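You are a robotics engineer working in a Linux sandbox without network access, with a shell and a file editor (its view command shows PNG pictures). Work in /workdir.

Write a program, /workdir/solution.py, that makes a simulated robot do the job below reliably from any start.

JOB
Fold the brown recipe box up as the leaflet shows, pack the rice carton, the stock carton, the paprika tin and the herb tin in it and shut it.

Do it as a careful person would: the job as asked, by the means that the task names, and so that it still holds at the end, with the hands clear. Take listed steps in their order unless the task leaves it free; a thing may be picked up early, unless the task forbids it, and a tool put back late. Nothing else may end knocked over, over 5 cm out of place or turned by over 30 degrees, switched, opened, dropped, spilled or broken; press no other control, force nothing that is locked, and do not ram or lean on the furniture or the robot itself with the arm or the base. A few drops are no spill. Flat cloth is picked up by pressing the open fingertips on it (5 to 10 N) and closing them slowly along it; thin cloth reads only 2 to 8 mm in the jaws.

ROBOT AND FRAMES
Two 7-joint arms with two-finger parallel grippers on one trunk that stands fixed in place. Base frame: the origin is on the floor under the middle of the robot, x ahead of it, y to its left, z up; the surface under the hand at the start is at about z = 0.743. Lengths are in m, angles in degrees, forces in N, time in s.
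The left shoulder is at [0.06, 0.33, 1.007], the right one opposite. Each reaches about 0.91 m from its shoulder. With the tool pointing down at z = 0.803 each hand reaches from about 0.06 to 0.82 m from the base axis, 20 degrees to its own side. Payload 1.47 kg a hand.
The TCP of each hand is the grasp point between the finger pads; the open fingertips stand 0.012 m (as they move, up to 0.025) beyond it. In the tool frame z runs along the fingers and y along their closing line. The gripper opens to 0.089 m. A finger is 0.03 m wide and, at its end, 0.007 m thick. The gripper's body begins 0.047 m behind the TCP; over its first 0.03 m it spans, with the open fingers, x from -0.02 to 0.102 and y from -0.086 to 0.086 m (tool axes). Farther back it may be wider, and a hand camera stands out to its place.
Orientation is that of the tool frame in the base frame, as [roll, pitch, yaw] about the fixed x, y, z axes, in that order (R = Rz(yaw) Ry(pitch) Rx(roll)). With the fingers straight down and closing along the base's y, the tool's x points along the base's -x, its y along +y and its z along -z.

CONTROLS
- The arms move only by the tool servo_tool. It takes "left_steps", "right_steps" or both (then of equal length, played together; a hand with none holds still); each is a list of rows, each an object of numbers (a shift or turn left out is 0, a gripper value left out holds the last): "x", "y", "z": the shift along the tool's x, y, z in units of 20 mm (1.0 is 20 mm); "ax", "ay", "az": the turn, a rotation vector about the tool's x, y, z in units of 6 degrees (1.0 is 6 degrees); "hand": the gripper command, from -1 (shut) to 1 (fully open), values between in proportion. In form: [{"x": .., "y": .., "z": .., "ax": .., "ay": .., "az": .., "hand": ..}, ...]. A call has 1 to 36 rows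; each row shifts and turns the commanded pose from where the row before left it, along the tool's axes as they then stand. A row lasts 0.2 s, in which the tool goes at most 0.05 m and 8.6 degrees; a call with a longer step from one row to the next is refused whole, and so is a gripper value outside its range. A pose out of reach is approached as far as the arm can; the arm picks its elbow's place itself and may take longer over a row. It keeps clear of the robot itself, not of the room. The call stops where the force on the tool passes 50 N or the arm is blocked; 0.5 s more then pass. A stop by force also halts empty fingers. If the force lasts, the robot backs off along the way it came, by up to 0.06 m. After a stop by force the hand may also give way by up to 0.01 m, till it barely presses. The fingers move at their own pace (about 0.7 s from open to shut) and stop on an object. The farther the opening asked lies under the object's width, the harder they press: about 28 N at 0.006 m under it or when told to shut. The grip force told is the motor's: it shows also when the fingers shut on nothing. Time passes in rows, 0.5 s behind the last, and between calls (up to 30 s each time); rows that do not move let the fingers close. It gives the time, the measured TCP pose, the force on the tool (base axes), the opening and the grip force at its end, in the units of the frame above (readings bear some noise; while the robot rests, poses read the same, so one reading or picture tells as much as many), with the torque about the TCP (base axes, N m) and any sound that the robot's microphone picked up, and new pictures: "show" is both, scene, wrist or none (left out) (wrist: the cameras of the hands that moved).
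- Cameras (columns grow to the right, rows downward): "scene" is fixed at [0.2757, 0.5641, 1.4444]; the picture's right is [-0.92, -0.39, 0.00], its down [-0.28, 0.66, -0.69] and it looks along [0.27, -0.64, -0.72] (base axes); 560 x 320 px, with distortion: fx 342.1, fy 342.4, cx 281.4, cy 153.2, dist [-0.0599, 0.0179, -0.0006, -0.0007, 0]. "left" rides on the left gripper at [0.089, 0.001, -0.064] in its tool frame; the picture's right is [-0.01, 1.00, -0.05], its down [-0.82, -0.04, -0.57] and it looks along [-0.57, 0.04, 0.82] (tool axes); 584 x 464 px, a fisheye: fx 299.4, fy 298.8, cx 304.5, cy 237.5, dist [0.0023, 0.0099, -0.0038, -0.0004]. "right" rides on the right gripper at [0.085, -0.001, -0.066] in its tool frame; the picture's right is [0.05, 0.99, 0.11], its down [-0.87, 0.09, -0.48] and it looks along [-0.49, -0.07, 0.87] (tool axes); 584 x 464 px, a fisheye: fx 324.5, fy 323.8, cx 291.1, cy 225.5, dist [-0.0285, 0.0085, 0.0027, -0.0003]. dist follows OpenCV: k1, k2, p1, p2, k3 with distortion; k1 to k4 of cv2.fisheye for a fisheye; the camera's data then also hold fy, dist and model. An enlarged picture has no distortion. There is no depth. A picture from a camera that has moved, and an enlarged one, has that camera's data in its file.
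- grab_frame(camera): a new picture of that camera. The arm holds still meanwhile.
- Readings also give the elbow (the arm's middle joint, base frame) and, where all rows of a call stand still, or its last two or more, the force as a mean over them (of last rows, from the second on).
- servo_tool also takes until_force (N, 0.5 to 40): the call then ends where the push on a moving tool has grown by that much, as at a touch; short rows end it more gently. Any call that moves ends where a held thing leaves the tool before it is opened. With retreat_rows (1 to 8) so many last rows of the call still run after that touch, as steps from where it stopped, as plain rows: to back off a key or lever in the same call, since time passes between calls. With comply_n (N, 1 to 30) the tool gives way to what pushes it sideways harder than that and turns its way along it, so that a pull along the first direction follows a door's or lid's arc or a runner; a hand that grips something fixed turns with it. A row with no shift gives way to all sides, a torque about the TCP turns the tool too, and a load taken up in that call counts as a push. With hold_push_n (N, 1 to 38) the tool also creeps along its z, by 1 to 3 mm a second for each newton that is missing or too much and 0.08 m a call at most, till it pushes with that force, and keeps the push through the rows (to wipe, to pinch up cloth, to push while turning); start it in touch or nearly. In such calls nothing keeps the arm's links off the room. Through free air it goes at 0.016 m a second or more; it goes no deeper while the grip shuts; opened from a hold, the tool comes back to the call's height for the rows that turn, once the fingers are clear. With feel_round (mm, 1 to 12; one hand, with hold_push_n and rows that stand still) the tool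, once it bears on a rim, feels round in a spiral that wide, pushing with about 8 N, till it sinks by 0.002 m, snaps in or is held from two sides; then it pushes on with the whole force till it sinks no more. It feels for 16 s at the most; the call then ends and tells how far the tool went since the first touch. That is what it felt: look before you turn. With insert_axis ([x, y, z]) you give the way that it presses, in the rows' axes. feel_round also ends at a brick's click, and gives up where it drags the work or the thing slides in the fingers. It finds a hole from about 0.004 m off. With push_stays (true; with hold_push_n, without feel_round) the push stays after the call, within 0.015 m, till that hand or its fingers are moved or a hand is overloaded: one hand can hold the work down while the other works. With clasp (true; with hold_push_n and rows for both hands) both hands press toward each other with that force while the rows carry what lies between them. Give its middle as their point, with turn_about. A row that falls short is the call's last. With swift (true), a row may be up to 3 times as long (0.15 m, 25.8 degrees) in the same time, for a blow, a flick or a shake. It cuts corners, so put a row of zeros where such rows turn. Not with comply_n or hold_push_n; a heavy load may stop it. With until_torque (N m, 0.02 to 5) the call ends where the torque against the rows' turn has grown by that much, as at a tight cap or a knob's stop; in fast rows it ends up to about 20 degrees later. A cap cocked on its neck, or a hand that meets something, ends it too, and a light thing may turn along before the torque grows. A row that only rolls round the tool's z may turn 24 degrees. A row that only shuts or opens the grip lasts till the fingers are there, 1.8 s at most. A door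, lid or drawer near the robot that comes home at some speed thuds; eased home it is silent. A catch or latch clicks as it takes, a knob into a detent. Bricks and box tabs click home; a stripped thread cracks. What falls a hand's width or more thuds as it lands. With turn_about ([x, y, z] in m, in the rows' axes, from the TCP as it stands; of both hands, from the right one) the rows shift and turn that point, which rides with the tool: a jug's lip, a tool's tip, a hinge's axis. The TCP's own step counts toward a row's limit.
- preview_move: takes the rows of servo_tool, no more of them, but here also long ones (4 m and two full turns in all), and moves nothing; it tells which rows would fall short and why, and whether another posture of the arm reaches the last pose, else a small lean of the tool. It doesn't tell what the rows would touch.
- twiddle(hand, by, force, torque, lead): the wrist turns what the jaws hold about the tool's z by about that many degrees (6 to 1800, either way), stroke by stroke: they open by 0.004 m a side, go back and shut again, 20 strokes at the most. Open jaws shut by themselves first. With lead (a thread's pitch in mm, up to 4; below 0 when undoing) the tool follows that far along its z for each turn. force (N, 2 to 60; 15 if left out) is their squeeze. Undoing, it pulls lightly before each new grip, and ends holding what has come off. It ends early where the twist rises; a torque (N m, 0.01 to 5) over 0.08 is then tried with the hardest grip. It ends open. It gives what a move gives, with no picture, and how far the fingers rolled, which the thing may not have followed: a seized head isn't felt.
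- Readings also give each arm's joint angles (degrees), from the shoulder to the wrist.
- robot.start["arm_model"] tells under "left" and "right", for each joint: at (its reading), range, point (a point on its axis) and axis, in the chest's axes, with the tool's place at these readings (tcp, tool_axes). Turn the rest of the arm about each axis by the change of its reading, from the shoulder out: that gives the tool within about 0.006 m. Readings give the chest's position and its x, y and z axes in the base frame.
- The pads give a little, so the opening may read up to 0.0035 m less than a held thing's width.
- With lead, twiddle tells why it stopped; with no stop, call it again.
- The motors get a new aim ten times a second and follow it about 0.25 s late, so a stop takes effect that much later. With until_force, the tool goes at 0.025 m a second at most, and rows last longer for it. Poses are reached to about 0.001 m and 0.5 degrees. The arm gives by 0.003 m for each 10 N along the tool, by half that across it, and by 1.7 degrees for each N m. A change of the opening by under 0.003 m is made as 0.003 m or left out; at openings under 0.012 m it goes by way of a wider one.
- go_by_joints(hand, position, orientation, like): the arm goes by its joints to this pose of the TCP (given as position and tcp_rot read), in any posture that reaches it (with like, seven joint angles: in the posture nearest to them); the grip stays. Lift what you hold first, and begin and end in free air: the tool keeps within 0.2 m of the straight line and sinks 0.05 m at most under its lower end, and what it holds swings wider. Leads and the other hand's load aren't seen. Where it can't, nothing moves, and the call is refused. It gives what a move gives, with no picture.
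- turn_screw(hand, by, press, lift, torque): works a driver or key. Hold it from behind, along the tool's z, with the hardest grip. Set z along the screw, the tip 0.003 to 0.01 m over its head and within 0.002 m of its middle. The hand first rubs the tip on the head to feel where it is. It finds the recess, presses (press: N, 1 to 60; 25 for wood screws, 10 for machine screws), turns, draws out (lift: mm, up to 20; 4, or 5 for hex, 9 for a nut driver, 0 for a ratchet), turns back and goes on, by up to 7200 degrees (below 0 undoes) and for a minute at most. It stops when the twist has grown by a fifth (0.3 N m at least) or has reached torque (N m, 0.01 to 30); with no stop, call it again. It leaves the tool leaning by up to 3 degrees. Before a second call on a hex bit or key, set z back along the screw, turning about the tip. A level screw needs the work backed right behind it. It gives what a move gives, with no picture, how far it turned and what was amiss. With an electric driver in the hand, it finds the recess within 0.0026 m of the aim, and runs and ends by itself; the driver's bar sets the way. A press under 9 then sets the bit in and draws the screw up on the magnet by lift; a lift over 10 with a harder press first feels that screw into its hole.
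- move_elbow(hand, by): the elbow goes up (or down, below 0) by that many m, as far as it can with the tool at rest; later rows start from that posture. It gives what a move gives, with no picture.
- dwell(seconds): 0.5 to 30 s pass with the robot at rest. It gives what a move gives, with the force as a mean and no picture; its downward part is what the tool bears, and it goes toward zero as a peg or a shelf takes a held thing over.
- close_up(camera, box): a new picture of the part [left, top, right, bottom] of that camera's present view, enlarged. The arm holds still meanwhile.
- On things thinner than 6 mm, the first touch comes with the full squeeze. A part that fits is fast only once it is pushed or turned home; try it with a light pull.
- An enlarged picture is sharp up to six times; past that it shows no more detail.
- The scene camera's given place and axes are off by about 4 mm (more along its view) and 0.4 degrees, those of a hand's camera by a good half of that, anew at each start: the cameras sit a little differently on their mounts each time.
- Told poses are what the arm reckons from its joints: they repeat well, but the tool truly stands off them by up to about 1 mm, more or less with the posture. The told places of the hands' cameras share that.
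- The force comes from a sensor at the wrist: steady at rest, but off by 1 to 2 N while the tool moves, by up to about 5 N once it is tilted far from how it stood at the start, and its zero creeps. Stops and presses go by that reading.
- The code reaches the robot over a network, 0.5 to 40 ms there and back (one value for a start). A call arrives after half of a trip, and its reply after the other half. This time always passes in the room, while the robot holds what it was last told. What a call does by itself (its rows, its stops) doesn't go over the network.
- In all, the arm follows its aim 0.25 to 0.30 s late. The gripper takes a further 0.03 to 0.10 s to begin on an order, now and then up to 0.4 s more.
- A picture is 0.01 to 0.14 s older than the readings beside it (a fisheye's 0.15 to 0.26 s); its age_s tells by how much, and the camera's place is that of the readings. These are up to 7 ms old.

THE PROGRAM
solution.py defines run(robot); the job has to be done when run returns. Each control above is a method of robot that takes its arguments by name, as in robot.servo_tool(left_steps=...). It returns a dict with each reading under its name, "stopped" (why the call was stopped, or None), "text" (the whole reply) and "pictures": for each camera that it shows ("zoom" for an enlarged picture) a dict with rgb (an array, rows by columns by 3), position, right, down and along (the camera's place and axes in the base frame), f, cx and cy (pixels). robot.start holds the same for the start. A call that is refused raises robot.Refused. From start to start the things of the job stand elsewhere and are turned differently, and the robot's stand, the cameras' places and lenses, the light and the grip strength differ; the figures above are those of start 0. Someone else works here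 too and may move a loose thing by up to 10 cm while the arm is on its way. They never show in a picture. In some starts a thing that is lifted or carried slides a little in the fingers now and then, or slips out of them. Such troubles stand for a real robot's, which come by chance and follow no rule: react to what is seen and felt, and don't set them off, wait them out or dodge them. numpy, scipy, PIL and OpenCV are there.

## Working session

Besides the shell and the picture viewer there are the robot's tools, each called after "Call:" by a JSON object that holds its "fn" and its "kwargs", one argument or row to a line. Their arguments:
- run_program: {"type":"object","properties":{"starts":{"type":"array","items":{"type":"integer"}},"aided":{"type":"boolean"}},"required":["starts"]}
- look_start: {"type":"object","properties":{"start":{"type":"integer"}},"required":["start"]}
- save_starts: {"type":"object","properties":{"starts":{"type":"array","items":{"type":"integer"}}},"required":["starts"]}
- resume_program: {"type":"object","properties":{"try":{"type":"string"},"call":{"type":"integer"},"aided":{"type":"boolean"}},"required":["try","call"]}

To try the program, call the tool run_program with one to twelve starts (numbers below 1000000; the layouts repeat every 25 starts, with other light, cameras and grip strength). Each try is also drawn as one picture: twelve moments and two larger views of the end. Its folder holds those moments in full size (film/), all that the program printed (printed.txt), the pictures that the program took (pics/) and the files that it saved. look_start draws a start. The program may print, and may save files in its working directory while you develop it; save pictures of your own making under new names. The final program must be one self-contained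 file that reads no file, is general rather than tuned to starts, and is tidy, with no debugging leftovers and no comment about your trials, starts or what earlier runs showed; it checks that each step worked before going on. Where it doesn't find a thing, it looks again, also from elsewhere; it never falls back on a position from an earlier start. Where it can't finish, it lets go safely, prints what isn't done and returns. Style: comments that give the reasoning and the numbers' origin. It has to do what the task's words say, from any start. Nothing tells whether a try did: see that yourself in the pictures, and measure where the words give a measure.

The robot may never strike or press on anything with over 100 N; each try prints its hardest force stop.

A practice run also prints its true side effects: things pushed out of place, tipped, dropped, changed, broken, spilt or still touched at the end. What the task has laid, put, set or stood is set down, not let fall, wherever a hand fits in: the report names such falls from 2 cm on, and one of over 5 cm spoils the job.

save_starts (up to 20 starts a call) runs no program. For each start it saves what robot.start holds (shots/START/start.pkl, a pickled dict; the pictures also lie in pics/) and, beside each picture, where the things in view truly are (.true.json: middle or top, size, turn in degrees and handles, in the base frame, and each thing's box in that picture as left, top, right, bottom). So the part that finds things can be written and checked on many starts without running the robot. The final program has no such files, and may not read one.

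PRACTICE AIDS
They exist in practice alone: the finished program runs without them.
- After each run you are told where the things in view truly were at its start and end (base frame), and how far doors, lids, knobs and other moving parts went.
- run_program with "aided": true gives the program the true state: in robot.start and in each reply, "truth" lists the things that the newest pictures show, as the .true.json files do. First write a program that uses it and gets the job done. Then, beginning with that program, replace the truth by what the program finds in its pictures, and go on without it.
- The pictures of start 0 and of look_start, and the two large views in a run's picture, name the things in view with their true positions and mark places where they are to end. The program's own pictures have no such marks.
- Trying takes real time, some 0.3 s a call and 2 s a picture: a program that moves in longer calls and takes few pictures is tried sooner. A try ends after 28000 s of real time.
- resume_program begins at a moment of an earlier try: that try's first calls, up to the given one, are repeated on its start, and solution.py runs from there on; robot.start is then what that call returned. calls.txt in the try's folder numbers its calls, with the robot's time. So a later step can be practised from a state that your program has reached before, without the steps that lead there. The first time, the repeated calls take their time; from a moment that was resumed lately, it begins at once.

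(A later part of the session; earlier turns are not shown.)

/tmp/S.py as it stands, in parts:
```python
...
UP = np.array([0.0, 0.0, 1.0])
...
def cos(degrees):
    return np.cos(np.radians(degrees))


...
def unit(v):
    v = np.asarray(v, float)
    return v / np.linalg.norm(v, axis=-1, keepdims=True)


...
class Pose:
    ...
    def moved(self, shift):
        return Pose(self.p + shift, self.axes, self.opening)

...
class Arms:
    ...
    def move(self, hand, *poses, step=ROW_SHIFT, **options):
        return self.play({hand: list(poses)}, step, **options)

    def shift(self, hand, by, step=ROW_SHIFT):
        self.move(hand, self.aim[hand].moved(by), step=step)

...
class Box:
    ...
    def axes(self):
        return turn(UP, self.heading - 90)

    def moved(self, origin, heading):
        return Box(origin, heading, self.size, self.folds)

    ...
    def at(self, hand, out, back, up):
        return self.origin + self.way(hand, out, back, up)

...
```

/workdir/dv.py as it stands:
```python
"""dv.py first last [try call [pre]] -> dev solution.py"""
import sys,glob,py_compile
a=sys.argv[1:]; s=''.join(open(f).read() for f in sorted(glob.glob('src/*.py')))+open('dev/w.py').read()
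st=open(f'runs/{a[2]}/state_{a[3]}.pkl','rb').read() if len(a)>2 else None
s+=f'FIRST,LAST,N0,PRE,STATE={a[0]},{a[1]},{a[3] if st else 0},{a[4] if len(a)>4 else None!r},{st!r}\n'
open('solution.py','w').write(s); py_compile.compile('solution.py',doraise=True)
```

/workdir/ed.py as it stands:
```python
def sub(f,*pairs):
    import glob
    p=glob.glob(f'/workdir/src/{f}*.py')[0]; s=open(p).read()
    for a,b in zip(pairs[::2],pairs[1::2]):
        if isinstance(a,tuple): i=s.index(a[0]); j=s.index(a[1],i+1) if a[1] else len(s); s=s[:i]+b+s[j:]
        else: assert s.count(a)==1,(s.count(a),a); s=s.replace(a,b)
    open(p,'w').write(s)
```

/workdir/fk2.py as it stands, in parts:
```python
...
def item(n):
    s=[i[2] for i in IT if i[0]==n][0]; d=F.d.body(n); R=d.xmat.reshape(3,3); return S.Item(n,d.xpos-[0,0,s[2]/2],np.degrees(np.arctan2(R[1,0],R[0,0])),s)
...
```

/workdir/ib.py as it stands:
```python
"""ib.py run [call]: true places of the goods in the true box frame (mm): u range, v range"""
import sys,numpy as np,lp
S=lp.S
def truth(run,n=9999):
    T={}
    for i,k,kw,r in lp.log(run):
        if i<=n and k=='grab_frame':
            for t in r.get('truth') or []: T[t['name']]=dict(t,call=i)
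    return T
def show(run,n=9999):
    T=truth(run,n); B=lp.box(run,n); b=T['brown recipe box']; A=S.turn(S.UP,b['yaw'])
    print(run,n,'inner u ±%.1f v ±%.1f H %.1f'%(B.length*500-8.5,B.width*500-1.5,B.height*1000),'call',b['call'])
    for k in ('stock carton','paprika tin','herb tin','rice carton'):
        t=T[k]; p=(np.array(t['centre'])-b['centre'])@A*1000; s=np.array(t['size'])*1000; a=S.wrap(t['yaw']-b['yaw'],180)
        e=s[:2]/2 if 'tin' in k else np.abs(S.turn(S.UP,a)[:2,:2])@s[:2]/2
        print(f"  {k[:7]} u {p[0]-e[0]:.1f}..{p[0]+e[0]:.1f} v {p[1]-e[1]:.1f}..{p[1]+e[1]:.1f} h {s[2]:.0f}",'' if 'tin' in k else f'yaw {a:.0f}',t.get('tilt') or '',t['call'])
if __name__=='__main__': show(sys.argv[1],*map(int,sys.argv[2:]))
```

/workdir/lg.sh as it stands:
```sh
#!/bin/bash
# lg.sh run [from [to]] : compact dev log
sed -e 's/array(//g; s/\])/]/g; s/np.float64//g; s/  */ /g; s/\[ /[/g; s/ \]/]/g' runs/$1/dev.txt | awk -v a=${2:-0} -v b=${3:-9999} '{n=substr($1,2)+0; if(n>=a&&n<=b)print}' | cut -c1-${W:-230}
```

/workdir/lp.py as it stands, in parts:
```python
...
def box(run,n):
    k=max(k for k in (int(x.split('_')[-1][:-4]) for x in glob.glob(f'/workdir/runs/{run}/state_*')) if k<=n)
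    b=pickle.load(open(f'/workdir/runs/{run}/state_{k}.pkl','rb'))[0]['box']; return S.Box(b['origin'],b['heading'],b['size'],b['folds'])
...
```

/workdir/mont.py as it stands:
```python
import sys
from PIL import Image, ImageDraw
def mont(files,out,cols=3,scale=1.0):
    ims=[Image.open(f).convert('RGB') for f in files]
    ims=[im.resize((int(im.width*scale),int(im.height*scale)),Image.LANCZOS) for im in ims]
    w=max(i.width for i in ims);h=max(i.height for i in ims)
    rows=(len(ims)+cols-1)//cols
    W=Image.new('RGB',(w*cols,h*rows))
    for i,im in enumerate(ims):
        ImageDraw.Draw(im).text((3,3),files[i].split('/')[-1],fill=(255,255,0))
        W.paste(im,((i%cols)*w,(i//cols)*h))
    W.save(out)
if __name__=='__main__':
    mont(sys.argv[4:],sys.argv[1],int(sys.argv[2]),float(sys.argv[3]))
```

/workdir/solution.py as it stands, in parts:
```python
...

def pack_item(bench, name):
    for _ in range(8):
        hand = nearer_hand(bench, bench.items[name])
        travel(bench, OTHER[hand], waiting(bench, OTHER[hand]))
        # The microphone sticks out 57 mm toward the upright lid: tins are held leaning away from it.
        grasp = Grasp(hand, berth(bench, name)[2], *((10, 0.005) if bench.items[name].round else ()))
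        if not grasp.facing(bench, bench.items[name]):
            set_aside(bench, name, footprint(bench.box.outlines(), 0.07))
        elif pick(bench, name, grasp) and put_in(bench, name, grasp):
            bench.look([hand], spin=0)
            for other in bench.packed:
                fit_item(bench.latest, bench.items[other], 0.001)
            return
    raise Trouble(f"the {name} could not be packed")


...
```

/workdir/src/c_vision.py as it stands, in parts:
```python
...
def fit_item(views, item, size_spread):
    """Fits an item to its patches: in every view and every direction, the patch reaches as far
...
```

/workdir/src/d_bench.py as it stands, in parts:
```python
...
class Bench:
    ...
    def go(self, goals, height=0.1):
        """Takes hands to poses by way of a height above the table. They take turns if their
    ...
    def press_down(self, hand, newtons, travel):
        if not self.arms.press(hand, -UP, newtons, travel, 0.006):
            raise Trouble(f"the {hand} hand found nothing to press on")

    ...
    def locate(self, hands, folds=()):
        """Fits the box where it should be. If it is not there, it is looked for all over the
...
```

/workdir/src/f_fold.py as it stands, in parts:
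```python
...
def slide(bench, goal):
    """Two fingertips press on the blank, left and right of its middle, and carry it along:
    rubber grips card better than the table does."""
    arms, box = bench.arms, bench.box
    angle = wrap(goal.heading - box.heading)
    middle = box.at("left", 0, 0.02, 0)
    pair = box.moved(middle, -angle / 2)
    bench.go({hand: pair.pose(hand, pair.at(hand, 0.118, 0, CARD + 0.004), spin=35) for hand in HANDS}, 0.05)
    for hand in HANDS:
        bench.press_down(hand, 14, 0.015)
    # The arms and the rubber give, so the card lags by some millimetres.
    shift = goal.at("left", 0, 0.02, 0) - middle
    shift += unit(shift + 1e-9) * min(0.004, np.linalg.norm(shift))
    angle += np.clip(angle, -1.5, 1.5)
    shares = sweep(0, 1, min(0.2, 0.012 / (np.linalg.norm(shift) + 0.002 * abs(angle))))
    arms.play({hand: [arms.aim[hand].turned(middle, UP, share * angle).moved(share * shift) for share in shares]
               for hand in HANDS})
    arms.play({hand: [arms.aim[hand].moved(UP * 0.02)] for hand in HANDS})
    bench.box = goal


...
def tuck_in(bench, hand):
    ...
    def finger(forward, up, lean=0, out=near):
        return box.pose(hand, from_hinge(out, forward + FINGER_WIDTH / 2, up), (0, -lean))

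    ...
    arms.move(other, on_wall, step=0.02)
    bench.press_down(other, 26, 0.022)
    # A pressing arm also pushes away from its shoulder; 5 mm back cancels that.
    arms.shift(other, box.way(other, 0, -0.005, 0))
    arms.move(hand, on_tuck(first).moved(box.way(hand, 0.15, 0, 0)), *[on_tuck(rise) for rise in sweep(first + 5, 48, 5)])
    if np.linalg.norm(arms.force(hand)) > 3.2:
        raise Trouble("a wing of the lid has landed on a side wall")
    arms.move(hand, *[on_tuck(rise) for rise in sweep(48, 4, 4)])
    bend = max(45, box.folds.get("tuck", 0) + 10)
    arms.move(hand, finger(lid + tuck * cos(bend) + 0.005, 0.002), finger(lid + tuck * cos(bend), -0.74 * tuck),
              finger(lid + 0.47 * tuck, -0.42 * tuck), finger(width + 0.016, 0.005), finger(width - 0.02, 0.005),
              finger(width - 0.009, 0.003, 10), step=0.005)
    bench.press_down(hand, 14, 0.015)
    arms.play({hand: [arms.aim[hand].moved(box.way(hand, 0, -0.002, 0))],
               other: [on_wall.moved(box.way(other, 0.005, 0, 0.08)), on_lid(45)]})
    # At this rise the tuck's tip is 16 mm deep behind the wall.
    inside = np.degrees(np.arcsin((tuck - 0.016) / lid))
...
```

Call:
{"fn": "resume_program", "kwargs": {
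  "try": "051_start201",
  "call": 333,
  "aided": true
}}

```text
start 201: the program ran to its end; ended at 752 s after 59 calls; force stops 0; side effects: none; picture: runs/052_start201/film.png
truly, at the start (base frame, m): brown recipe box middle [0.49, 0.045, 0.736], turned -77.0 degrees; rice carton middle [0.471, -0.263, 0.751], turned -81.0 degrees; brown recipe box inside top [0.495, 0.046, 0.738], turned -77.0 degrees; stock carton middle [0.515, 0.347, 0.747], turned -89.0 degrees; paprika tin middle [0.616, -0.232, 0.749], turned -88.0 degrees; herb tin middle [0.69, 0.31, 0.749], turned -93.0 degrees; brown recipe box left outer wall middle [0.46, 0.182, 0.736], turned to 0.0 degrees (shut 90.0, open 0.0); brown recipe box left wall top middle [0.452, 0.217, 0.736], turned to 0.0 degrees (shut 90.0, open 0.0); brown recipe box left front ear middle [0.359, 0.157, 0.736], turned to -0.0 degrees (shut 90.0, open 0.0); brown recipe box left inner wall middle [0.444, 0.251, 0.736], turned to 0.0 degrees (shut 90.0, open 0.0); brown recipe box right front ear middle [0.42, -0.111, 0.736], turned to -0.0 degrees (shut 90.0, open 0.0); brown recipe box left back ear middle [0.561, 0.202, 0.736], turned to 0.0 degrees (shut 90.0, open 0.0); brown recipe box right inner wall middle [0.537, -0.16, 0.736], turned to 0.0 degrees (shut 90.0, open 0.0); brown recipe box right wall top middle [0.529, -0.126, 0.736], turned to 0.0 degrees (shut 90.0, open 0.0); brown recipe box right outer wall middle [0.521, -0.092, 0.736], turned to 0.0 degrees (shut 90.0, open 0.0); brown recipe box front wall middle [0.389, 0.023, 0.736], turned to 0.0 degrees (shut 90.0, open 0.0)
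truly, at the end (base frame, m): brown recipe box middle [0.499, 0.035, 0.736], turned -93.0 degrees; rice carton middle [0.498, -0.008, 0.754], turned 86.0 degrees; brown recipe box inside top [0.503, 0.035, 0.738], turned -93.0 degrees; stock carton middle [0.515, 0.098, 0.75], turned 86.0 degrees; paprika tin middle [0.544, 0.048, 0.752], turned -66.0 degrees; herb tin middle [0.457, 0.052, 0.752], turned -139.0 degrees; brown recipe box right wall top middle [0.493, -0.069, 0.8], turned to 92.4 degrees (shut 90.0, open 0.0); brown recipe box right lid wing middle [0.494, -0.059, 0.774], turned to 95.2 degrees (shut 90.0, open 0.0); brown recipe box right inner wall middle [0.493, -0.066, 0.769], turned to 87.0 degrees (shut 90.0, open 0.0); brown recipe box right outer wall middle [0.493, -0.073, 0.769], turned to 89.6 degrees (shut 90.0, open 0.0); brown recipe box right front ear middle [0.453, -0.067, 0.767], turned to 89.6 degrees (shut 90.0, open 0.0); brown recipe box front wall middle [0.426, 0.04, 0.768], turned to 89.6 degrees (shut 90.0, open 0.0); brown recipe box tuck flap middle [0.429, 0.039, 0.767], turned to 88.4 degrees (shut 90.0, open 0.0); brown recipe box right back ear middle [0.533, -0.072, 0.767], turned to 89.6 degrees (shut 90.0, open 0.0); brown recipe box lid middle [0.5, 0.035, 0.798], turned to 91.2 degrees (shut 90.0, open 0.0); brown recipe box back wall middle [0.571, 0.031, 0.769], turned to 90.7 degrees (shut 90.0, open 0.0)
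truly, parts that move: brown recipe box left outer wall turns from 90 (shut) to 0 (open) degrees: 0 at the start, 0 to 90.5 on the way, 89.6 at the end; brown recipe box left wall top turns from 90 (shut) to 0 (open) degrees: 0 at the start, 0 to 97.7 on the way, 93.3 at the end; brown recipe box left front ear turns from 90 (shut) to 0 (open) degrees: -0 at the start, -0 to 163.4 on the way, 89.6 at the end; brown recipe box left inner wall turns from 90 (shut) to 0 (open) degrees: 0 at the start, 0 to 109.9 on the way, 86.1 at the end; brown recipe box right front ear turns from 90 (shut) to 0 (open) degrees: -0 at the start, -0 to 162.3 on the way, 89.6 at the end; brown recipe box left back ear turns from 90 (shut) to 0 (open) degrees: 0 at the start, -0.1 to 148.7 on the way, 89.6 at the end; brown recipe box right inner wall turns from 90 (shut) to 0 (open) degrees: 0 at the start, 0 to 110.4 on the way, 87 at the end; brown recipe box right wall top turns from 90 (shut) to 0 (open) degrees: 0 at the start, 0 to 93.3 on the way, 92.4 at the end
The box is folded, packed and shut.
```

```bash
cd /workdir && W=170 ./lg.sh 052_start201 | sed 's/ R .*0) / /; s/ he .*//' | head -18; python lp.py 051_start200 297 303 l; python lp.py 051_start200 304 307 l; python lp.py 051_start223 304 314 l; for n in 289 300 314 321; do python ib.py 051_start200 $n | grep -v inner | tr '\n' ';' | sed 's/  */ /g'; echo; done; python lp.py 051_start200 290 299 r
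```

```text
[334 0s] > tuck_in left
[346 719s] L 36 -118 73 F [0.3 -0.1 1.4] back=91 fron=89 lid=86 tuck=2
[348 720s] L 38 -130 67 F [-0.1 0.7 1.] back=91 fron=89 lid=88 tuck=2
[350 721s] L 38 -128 55 F [-1.7 -1.1 6.9] back=91 fron=90 lid=88 tuck=19
[352 722s] L 39 -125 41 F [0.1 -0.5 6.4] back=91 fron=91 lid=87 tuck=38
[354 724s] L 38 -128 21 F [0.6 -3.6 0.9] back=91 fron=91 lid=87 tuck=46
[356 725s] L 38 -121 31 F [0.2 -5.6 0.] back=88 fron=91 lid=86 tuck=53
[358 726s] L 38 -113 43 F [0.4 -4.1 0.7] back=88 fron=91 lid=79 tuck=66
[360 727s] L 38 -109 56 F [-0.5 -4.2 0.6] back=88 fron=91 lid=74 tuck=72
[362 728s] L 38 -105 69 F [-0.4 -3.5 1.] back=88 fron=91 lid=69 tuck=76
[364 730s] L 38 -91 69 F [-1. -3. 1.1] back=88 fron=91 lid=65 tuck=92
[366 731s] L 38 -78 69 F [-0.6 -2.6 1.1] back=88 fron=91 lid=63 tuck=106
[368 732s] L 38 -70 69 F [-0.3 -2.2 0.9] fron=91 lid=62 tuck=113
[370 733s] L 38 -78 68 F [0.3 -1.5 1.1] back=88 fron=91 lid=62 tuck=104
[375 738s] L 39 -77 64 F [-2.2 -1.5 10.8] fron=91 lid=63 tuck=104
[377 739s] L 39 -77 63 F [-2.3 -1.8 11.1] fron=90 lid=66 tuck=106
[379 740s] L 39 -77 63 F [-2.3 -2. 11.] back=89 fron=90 lid=73 tuck=106
[381 741s] L 38 -84 68 F [0.1 0.3 0.8] back=90 fron=90 lid=74 tuck=100
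[212.3 131.7  62.6] [481.2 -44.  743.2] -3.0
297 588s 6r |L -369.6 -101.2 195.8 w0.0 g21 F 0.4 0.1 0.0  
298 588s 1r |L -369.6 -101.2 195.8 w0.0 g21 F 0.5 -0.1 -0.1  
299 590s 7r |L -369.5 -101.2 195.8 w0.0 g21 F 0.4 0.1 -0.3  
301 593s 8r |L -369.4 -101.2 195.8 w0.0 g21 F 0.3 -0.1 -0.2  
302 598s 19r |L -188.6 222.8 89.6 w71.4 g0 F 0.0 0.0 0.1  
[212.3 131.7  62.6] [481.2 -44.  743.2] -3.0
304 600s 5r |L -188.9 223.0 45.5 w71.4 g0 F 0.1 0.2 0.3  
305 602s 1r |L -189.0 223.0 19.1 w71.4 g0 F 0.2 -0.3 0.1  
306 603s 1r |L -189.0 223.1 14.7 w49.1 g15 F 0.4 0.2 0.1  
307 605s 35r |L -223.8 222.1 56.6 w45.6 g0 F 0.4 -0.1 -0.2  stopped in row 5 (left hand): the held t
[203.2 132.7  65.7] [488.4  29.  737. ] -1.3
304 605s 8r |L -299.3 -93.9 196.2 w0.0 g22 F -0.0 0.3 0.0  
305 606s 1r |L -299.5 -94.0 196.2 w0.0 g22 F 0.1 0.3 -0.1  
306 611s 20r |L -333.2 86.5 89.8 w70.0 g0 F 0.3 0.2 0.2  
308 612s 5r |L -332.7 84.6 43.3 w70.0 g0 F 0.2 0.4 0.2  
309 614s 1r |L -332.3 84.9 19.5 w70.0 g0 F 0.2 0.1 0.1  
310 615s 1r |L -332.3 84.9 15.3 w48.5 g9 F -0.0 0.5 0.1  
311 621s 36r |L -282.3 -25.1 56.5 w45.2 g0 F 0.1 0.3 0.1  stopped in row 28 (left hand): the held 
312 622s 3r |L -282.1 -25.1 56.3 w45.2 g0 F -0.0 0.2 0.1  
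313 627s 23r |L -331.8 84.2 89.6 w70.7 g0 F 0.1 0.2 -0.1  
 stock c u -81.7..-40.7 v -33.7..37.3 h 26 yaw 0 284; paprika u -35.5..13.5 v 13.0..62.0 h 31 284; herb ti u 247.4..296.4 v 80.9..129.9 h 31 284; rice ca u -242.7..-137.3 v 171.0..277.7 h 32 yaw 44 284;
 stock c u -81.7..-40.7 v -33.7..37.3 h 26 yaw 0 300; paprika u -35.5..13.5 v 13.0..62.0 h 31 300; herb ti u -35.4..13.6 v -64.1..-15.1 h 31 300; rice ca u -242.7..-137.3 v 171.0..277.7 h 32 yaw 44 300;
 stock c u -81.7..-40.7 v -33.7..37.3 h 26 yaw 0 310; paprika u -35.5..13.5 v 13.0..62.0 h 31 310; herb ti u -35.4..13.6 v -64.1..-15.1 h 31 310; rice ca u -242.4..-137.7 v 171.7..279.0 h 32 yaw 43 310;
 stock c u -81.7..-40.7 v -33.7..37.3 h 26 yaw 0 321; paprika u -35.5..13.5 v 13.0..62.0 h 31 321; herb ti u -35.4..13.6 v -64.1..-15.1 h 31 321; rice ca u 19.9..69.9 v -47.6..52.4 h 32 yaw 0 321;
[212.3 131.7  62.6] [481.6 -43.6 743.2] -2.9
291 576s 7r |R 4.0 -36.9 89.3 w48.4 g18 F -0.3 -0.5 0.2  
292 580s 2r |R 3.6 -37.2 12.4 w48.4 g17 F -0.4 -0.2 0.5  stopped in row 2 (right hand): the force
293 580s 1r |R 3.5 -37.4 13.6 w56.2 g0 F -0.3 -0.3 0.5  
294 582s 4r |R 3.5 -37.1 44.1 w56.2 g0 F -0.3 -0.7 0.4  
295 583s 1r |R 45.5 -31.7 43.0 w0.0 g20 F -0.6 -0.4 0.4  
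296 586s 1r |R 45.0 -31.8 12.5 w0.0 g20 F -0.6 -0.7 0.4  
297 588s 6r |R 29.9 -31.9 12.4 w0.0 g20 F -0.9 -0.5 0.4  
298 588s 1r |R 30.2 -31.9 43.1 w0.0 g19 F -0.3 -0.2 0.5  
299 590s 7r |R 139.4 -32.2 170.4 w0.0 g19 F -0.9 -0.5 0.4  
```

```bash
cd /workdir && python - <<'E'
from ed import sub
sub('e_','''def pack_item(bench, name):''','''def look_inside(bench, hand):
    """Finds the box and the packed goods from over its middle, where no wall hides any of them."""
    pose = bench.box.pose(hand, bench.box.at(hand, 0.075, -0.03, 0.13), spin=270)
    bench.go({hand: pose.moved(-0.088 * pose.axes[:, 0] - 0.06 * bench.box.axes[:, 1])})
    bench.arms.shift(hand, 0.06 * bench.box.axes[:, 1])
    bench.locate([hand])
    return {name: fit_item(bench.latest, bench.items[name], 0.001) for name in bench.packed}


def drag(bench, hand, item, shift):
    """Slides a packed item by a light press on its top, which leaves the box where it is."""
    arms = bench.arms
    bench.go({hand: bench.box.pose(hand, item.foot + UP * (item.size[2] + 0.008), spin=270)})
    arms.move(hand, arms.aim[hand].moved(-UP * 0.02), until_force=2)
    bench.press_down(hand, 4, 0.006)
    arms.shift(hand, shift + 0.001 * unit(shift), step=0.003)
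    arms.shift(hand, UP * 0.02)


def pack_item(bench, name):''')
sub('f_',('    bend = max(45','    bench.press_down(hand, 14, 0.015)'),'''    # The finger goes down past the tuck's tip and takes it along up, leaning so that it does not slip off.
    past = lid + tuck * cos(max(45, box.folds.get("tuck", 0) + 10))
    arms.move(hand, finger(past + 0.005, 0.002, 7), finger(past, -0.8 * tuck, 7), step=0.005)
    arms.move(hand, finger(past - 0.002, -0.4 * tuck, 5), finger(past - 0.15 * tuck, 0.005), step=0.003)
    arms.move(hand, finger(width - 0.02, 0.005), finger(width - 0.009, 0.003, 10), step=0.005)
''')
E
python dv.py 7 6 051_start200 321 "
for nm,d in (('herb tin',(0,0.008)),('stock carton',(0,0.008)),('rice carton',(-0.006,0)),('paprika tin',(0,-0.003))):
    S=look_inside(bench,'left'); it=S[nm] or bench.items[nm]
    if nm!='paprika tin': drag(bench,'left',it,bench.box.way('left',*d,0))
"
```

```text
(no output)
```

Call:
{"fn": "resume_program", "kwargs": {
  "try": "051_start200",
  "call": 321,
  "aided": true
}}

```text
start 200: the program ran to its end; ended at 670 s after 30 calls; force stops 0; side effects: none; picture: runs/053_start200/film.png
truly, at the start (base frame, m): brown recipe box middle [0.5, -0.021, 0.745], turned -118.0 degrees; rice carton middle [0.494, 0.267, 0.759], turned -88.0 degrees; brown recipe box inside top [0.504, -0.023, 0.746], turned -118.0 degrees; stock carton middle [0.667, 0.204, 0.756], turned 137.0 degrees; paprika tin middle [0.413, -0.347, 0.759], turned -99.0 degrees; herb tin middle [0.656, -0.356, 0.759], turned -96.0 degrees; brown recipe box left front ear middle [0.477, 0.14, 0.745], turned to -0.0 degrees (shut 90.0, open 0.0); brown recipe box front wall middle [0.415, 0.024, 0.745], turned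 to 0.0 degrees (shut 90.0, open 0.0); brown recipe box right inner wall middle [0.405, -0.204, 0.745], turned to 0.0 degrees (shut 90.0, open 0.0); brown recipe box right wall top middle [0.421, -0.174, 0.745], turned to 0.0 degrees (shut 90.0, open 0.0); brown recipe box left outer wall middle [0.564, 0.1, 0.745], turned to 0.0 degrees (shut 90.0, open 0.0); brown recipe box right outer wall middle [0.437, -0.143, 0.745], turned to 0.0 degrees (shut 90.0, open 0.0); brown recipe box left wall top middle [0.58, 0.131, 0.745], turned to 0.0 degrees (shut 90.0, open 0.0); brown recipe box left inner wall middle [0.596, 0.162, 0.745], turned to 0.0 degrees (shut 90.0, open 0.0); brown recipe box right back ear middle [0.524, -0.182, 0.745], turned to 0.0 degrees (shut 90.0, open 0.0); brown recipe box right front ear middle [0.354, -0.094, 0.745], turned to -0.0 degrees (shut 90.0, open 0.0)
truly, at the end (base frame, m): brown recipe box middle [0.482, -0.046, 0.745], turned -93.0 degrees; rice carton middle [0.482, -0.091, 0.762], turned 87.0 degrees; brown recipe box inside top [0.486, -0.047, 0.746], turned -93.0 degrees; stock carton middle [0.493, 0.014, 0.759], turned 87.0 degrees; paprika tin middle [0.52, -0.037, 0.762], turned -64.0 degrees; herb tin middle [0.45, -0.034, 0.762], turned -49.0 degrees; brown recipe box lid middle [0.551, -0.05, 0.872], turned to -1.4 degrees (shut 90.0, open 0.0); brown recipe box tuck flap middle [0.554, -0.05, 0.963], turned to -0.2 degrees (shut 90.0, open 0.0); brown recipe box front wall middle [0.416, -0.043, 0.776], turned to 89.4 degrees (shut 90.0, open 0.0); brown recipe box right wall top middle [0.477, -0.149, 0.808], turned to 87.2 degrees (shut 90.0, open 0.0); brown recipe box right lid wing middle [0.541, -0.167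, 0.873], turned to 8.7 degrees (shut 90.0, open 0.0); brown recipe box left wall top middle [0.487, 0.056, 0.808], turned to 92.8 degrees (shut 90.0, open 0.0); brown recipe box right inner wall middle [0.477, -0.145, 0.777], turned to 92.1 degrees (shut 90.0, open 0.0); brown recipe box back wall middle [0.548, -0.05, 0.776], turned to 89.3 degrees (shut 90.0, open 0.0); brown recipe box right front ear middle [0.441, -0.147, 0.775], turned to 89.6 degrees (shut 90.0, open 0.0); brown recipe box right outer wall middle [0.477, -0.152, 0.776], turned to 89.6 degrees (shut 90.0, open 0.0)
truly, parts that move: brown recipe box left front ear turns from 90 (shut) to 0 (open) degrees: -0 at the start, -0 to 165.9 on the way, 89.6 at the end; brown recipe box front wall turns from 90 (shut) to 0 (open) degrees: 0 at the start, -4.2 to 126.6 on the way, 89.4 at the end; brown recipe box right inner wall turns from 90 (shut) to 0 (open) degrees: 0 at the start, 0 to 110.1 on the way, 92.1 at the end; brown recipe box right wall top turns from 90 (shut) to 0 (open) degrees: 0 at the start, 0 to 87.9 on the way, 87.2 at the end; brown recipe box left outer wall turns from 90 (shut) to 0 (open) degrees: 0 at the start, 0 to 91.5 on the way, 89.6 at the end; brown recipe box right outer wall turns from 90 (shut) to 0 (open) degrees: 0 at the start, 0 to 91.4 on the way, 89.6 at the end; brown recipe box left wall top turns from 90 (shut) to 0 (open) degrees: 0 at the start, 0 to 93.9 on the way, 92.8 at the end; brown recipe box left inner wall turns from 90 (shut) to 0 (open) degrees: 0 at the start, 0 to 109.2 on the way, 86.5 at the end
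The box is folded, packed and shut.
```

```bash
cd /workdir; W=125 ./lg.sh 053_start200 | sed 's/item //; s/ (\[[^)]*) err/ err/'; for n in $(grep ' fit ' runs/053_start200/dev.txt | sed 's/\[\([0-9]*\) .*/\1/'); do python - <<E | grep -v inner | tr '\n' ';' | sed 's/  */ /g'; echo
import ib,lp
b=lp.box('051_start200',321); lp.box=lambda *a:b; ib.show('053_start200',$n)
E
done; python mont.py /tmp/m.png 2 0.9 $(ls runs/053_start200/pics/*left.png | sed -n '1p;$p'); n=$(grep '> roll_side_in right' runs/051_start200/dev.txt | sed 's/\[\([0-9]*\) .*/\1/'); python lp.py 051_start200 $((n+1)) $((n+14)) r;  n=$(grep '> seat_tabs right' runs/051_start200/dev.txt | sed 's/\[\([0-9]*\) .*/\1/'); python lp.py 051_start200 $((n+1)) $((n+12)) r; python lp.py 051_start200 150 240 r | grep click
```

```text
[325 641s] fit 1 0.71 at [486.1 -45.] -2.9 err ([5.1, -1.], 0.1, 0) back=89(+2) front=89(-4) lt=93(-3) rfe=90(+0) ri=92(-2) r
[325 641s] stock carton None err None
[325 641s] paprika tin None err None
[325 641s] herb tin None err None
[325 641s] rice carton None err None
[333 650s] fit 1 0.70 at [487.4 -46.8] -3.0 err ([6.4, -2.8], -0.0, 0) back=89(+1) front=89(-4) lt=93(-3) rfe=90(+0) ri=92(-2
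[333 650s] stock carton None err None
[333 650s] paprika tin None err None
[333 650s] herb tin None err None
[333 650s] rice carton None err None
[341 660s] fit 1 0.71 at [486.5 -44.9] -3.0 err ([4.5, 0.1], 0.0, 0) back=89(+1) front=89(-4) lt=93(-3) rfe=90(+0) ri=92(-2) 
[341 660s] stock carton None err None
[341 660s] paprika tin None err None
[341 660s] herb tin None err None
[341 660s] rice carton None err None
[350 670s] fit 1 0.72 at [485.8 -48.5] -3.1 err ([3.8, -2.5], -0.1, 0) back=89(+1) front=89(-4) lt=93(-3) rfe=90(+0) ri=92(-2
[350 670s] stock carton err ([-1. , -3.8], 1, [1.2, 5.4, 2.1])
[350 670s] paprika tin None err None
[350 670s] herb tin None err None
[350 670s] rice carton None err None
[351 670s] end {'lid': -1, 'tuck': 0, 'front': 89, 'right top': 87, 'right lid wing': 9, 'left top': 93, 'right inner': 92, '
 stock c u -81.7..-40.7 v -33.7..37.3 h 26 yaw 0 325; paprika u -35.5..13.5 v 13.0..62.0 h 31 325; herb ti u -35.4..13.6 v -64.1..-15.1 h 31 325; rice ca u 19.9..69.9 v -47.6..52.4 h 32 yaw 0 325;
 stock c u -81.7..-40.7 v -33.7..37.3 h 26 yaw 0 333; paprika u -35.5..13.5 v 13.0..62.0 h 31 333; herb ti u -34.9..14.1 v -56.1..-7.1 h 31 333; rice ca u 19.9..69.9 v -47.6..52.4 h 32 yaw 0 333;
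 stock c u -82.0..-41.0 v -27.7..43.3 h 26 yaw 0 341; paprika u -36.5..12.5 v 12.9..61.9 h 31 341; herb ti u -35.8..13.2 v -57.1..-8.1 h 31 341; rice ca u 19.0..69.0 v -48.7..51.3 h 32 yaw 0 341;
 stock c u -81.0..-40.0 v -27.7..43.3 h 26 yaw 0 350; paprika u -35.5..13.5 v 13.0..62.0 h 31 350; herb ti u -34.8..14.2 v -57.1..-8.1 h 31 350; rice ca u 19.9..69.9 v -47.6..52.4 h 32 yaw 0 350;
[212.3 131.7  62.6] [478.6 -45.  743.2] -3.0
181 393s 7r |R 93.4 -23.7 75.7 w55.8 g0 F -0.8 0.3 2.5  
182 394s 5r |R 92.2 -23.6 56.6 w59.3 g1 F -0.6 -0.1 3.9  
183 398s 10r |R 95.1 -23.5 14.3 w26.5 g3 F 1.3 -0.2 4.1  
184 399s 5r |R 102.7 -23.3 15.9 w11.3 g5 F -1.9 -0.6 -0.1  
185 400s 1r |R 103.7 -23.5 15.3 w9.4 g18 F 1.2 -0.9 0.1  
186 401s 1r |R 104.1 -23.2 14.0 w9.4 g18 F 1.7 -2.4 5.5  
187 402s 1r |R 104.1 -23.2 14.0 w9.4 g18 F 2.2 -3.4 8.5  
188 402s 1r |R 102.5 -23.0 13.9 w9.7 g18 F 1.0 -2.6 7.3  
189 404s 1r |R 102.4 -22.8 13.9 w9.7 g18 F 0.5 -2.6 7.3  
190 405s 6r |R 102.3 -22.5 13.8 w9.4 g18 F 0.3 -2.0 6.6  
192 410s 21r |R 102.3 -22.4 13.8 w9.4 g18 F 0.2 -2.1 6.7  
193 412s 5r |R 103.7 -22.1 32.7 w9.4 g18 F -0.7 -0.7 -0.4  
194 413s 2r |R 103.7 -22.3 33.2 w9.4 g18 F 0.1 -0.8 0.2  
[212.3 131.7  62.6] [480.1 -43.6 743.2] -3.7
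219 448s 5r |R 100.8 -14.6 74.5 w0.0 g21 F -0.5 -0.6 0.6  
220 448s 1r |R 101.1 -14.4 68.1 w0.0 g21 F -0.7 -0.7 0.8  
221 449s 1r |R 99.3 -14.1 66.1 w0.0 g21 F 0.0 -3.8 9.0 click, click 
222 450s 1r |R 99.1 -13.7 65.1 w0.0 g20 F 2.6 -8.0 21.8  
223 450s 1r |R 101.1 -14.5 95.7 w0.0 g22 F 0.1 -1.0 0.5  
224 458s 36r |R 101.1 -14.2 96.1 w0.0 g22 F -0.4 -0.9 0.5  
225 459s 2r |R 101.0 -14.1 96.1 w0.0 g21 F -0.6 -1.0 0.6  
226 467s 36r |R 123.8 -87.7 169.7 w0.0 g21 F -0.9 -0.5 0.8  
227 468s 2r |R 124.7 -90.1 170.9 w0.0 g21 F -0.6 -0.6 0.7  
228 469s 1r |R 124.7 -90.0 170.9 w0.0 g21 F -0.7 -0.5 0.7  
212 441s 1r |R 102.8 -21.0 13.4 w9.4 g18 F 0.9 -0.2 8.8 click, click 
221 449s 1r |R 99.3 -14.1 66.1 w0.0 g21 F 0.0 -3.8 9.0 click, click 
```

View /tmp/m.png

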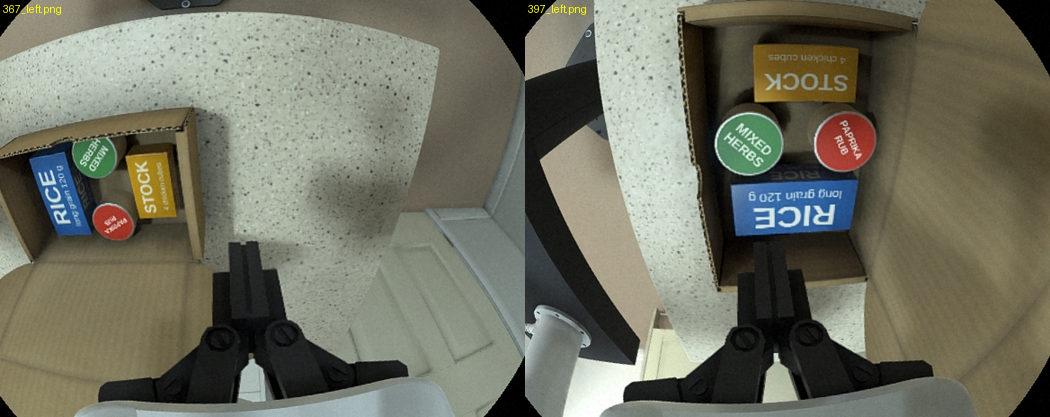

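```bash
cd /workdir && ls && wc -l src/*.py
```

```text
MUJOCO_LOG.TXT
__pycache__
cam.py
cs.py
dev
dv.py
ed.py
exp
f2.sh
fk.py
fk.sh
fk2.py
ib.py
jj.py
kin.py
lg.sh
lint.py
lp.py
mk.sh
mont.py
o1.py
o2.py
o3.py
off.py
pics
pk.py
pv.py
rep.py
runs
shots
sm.py
solution.py
src
start0
tq.py
tr.py
v
vt.py
z.sh
  256 src/a_base.py
   95 src/b_box.py
  363 src/c_vision.py
  134 src/d_bench.py
  327 src/e_goods.py
  522 src/f_fold.py
   24 src/g_run.py
 1721 total
```

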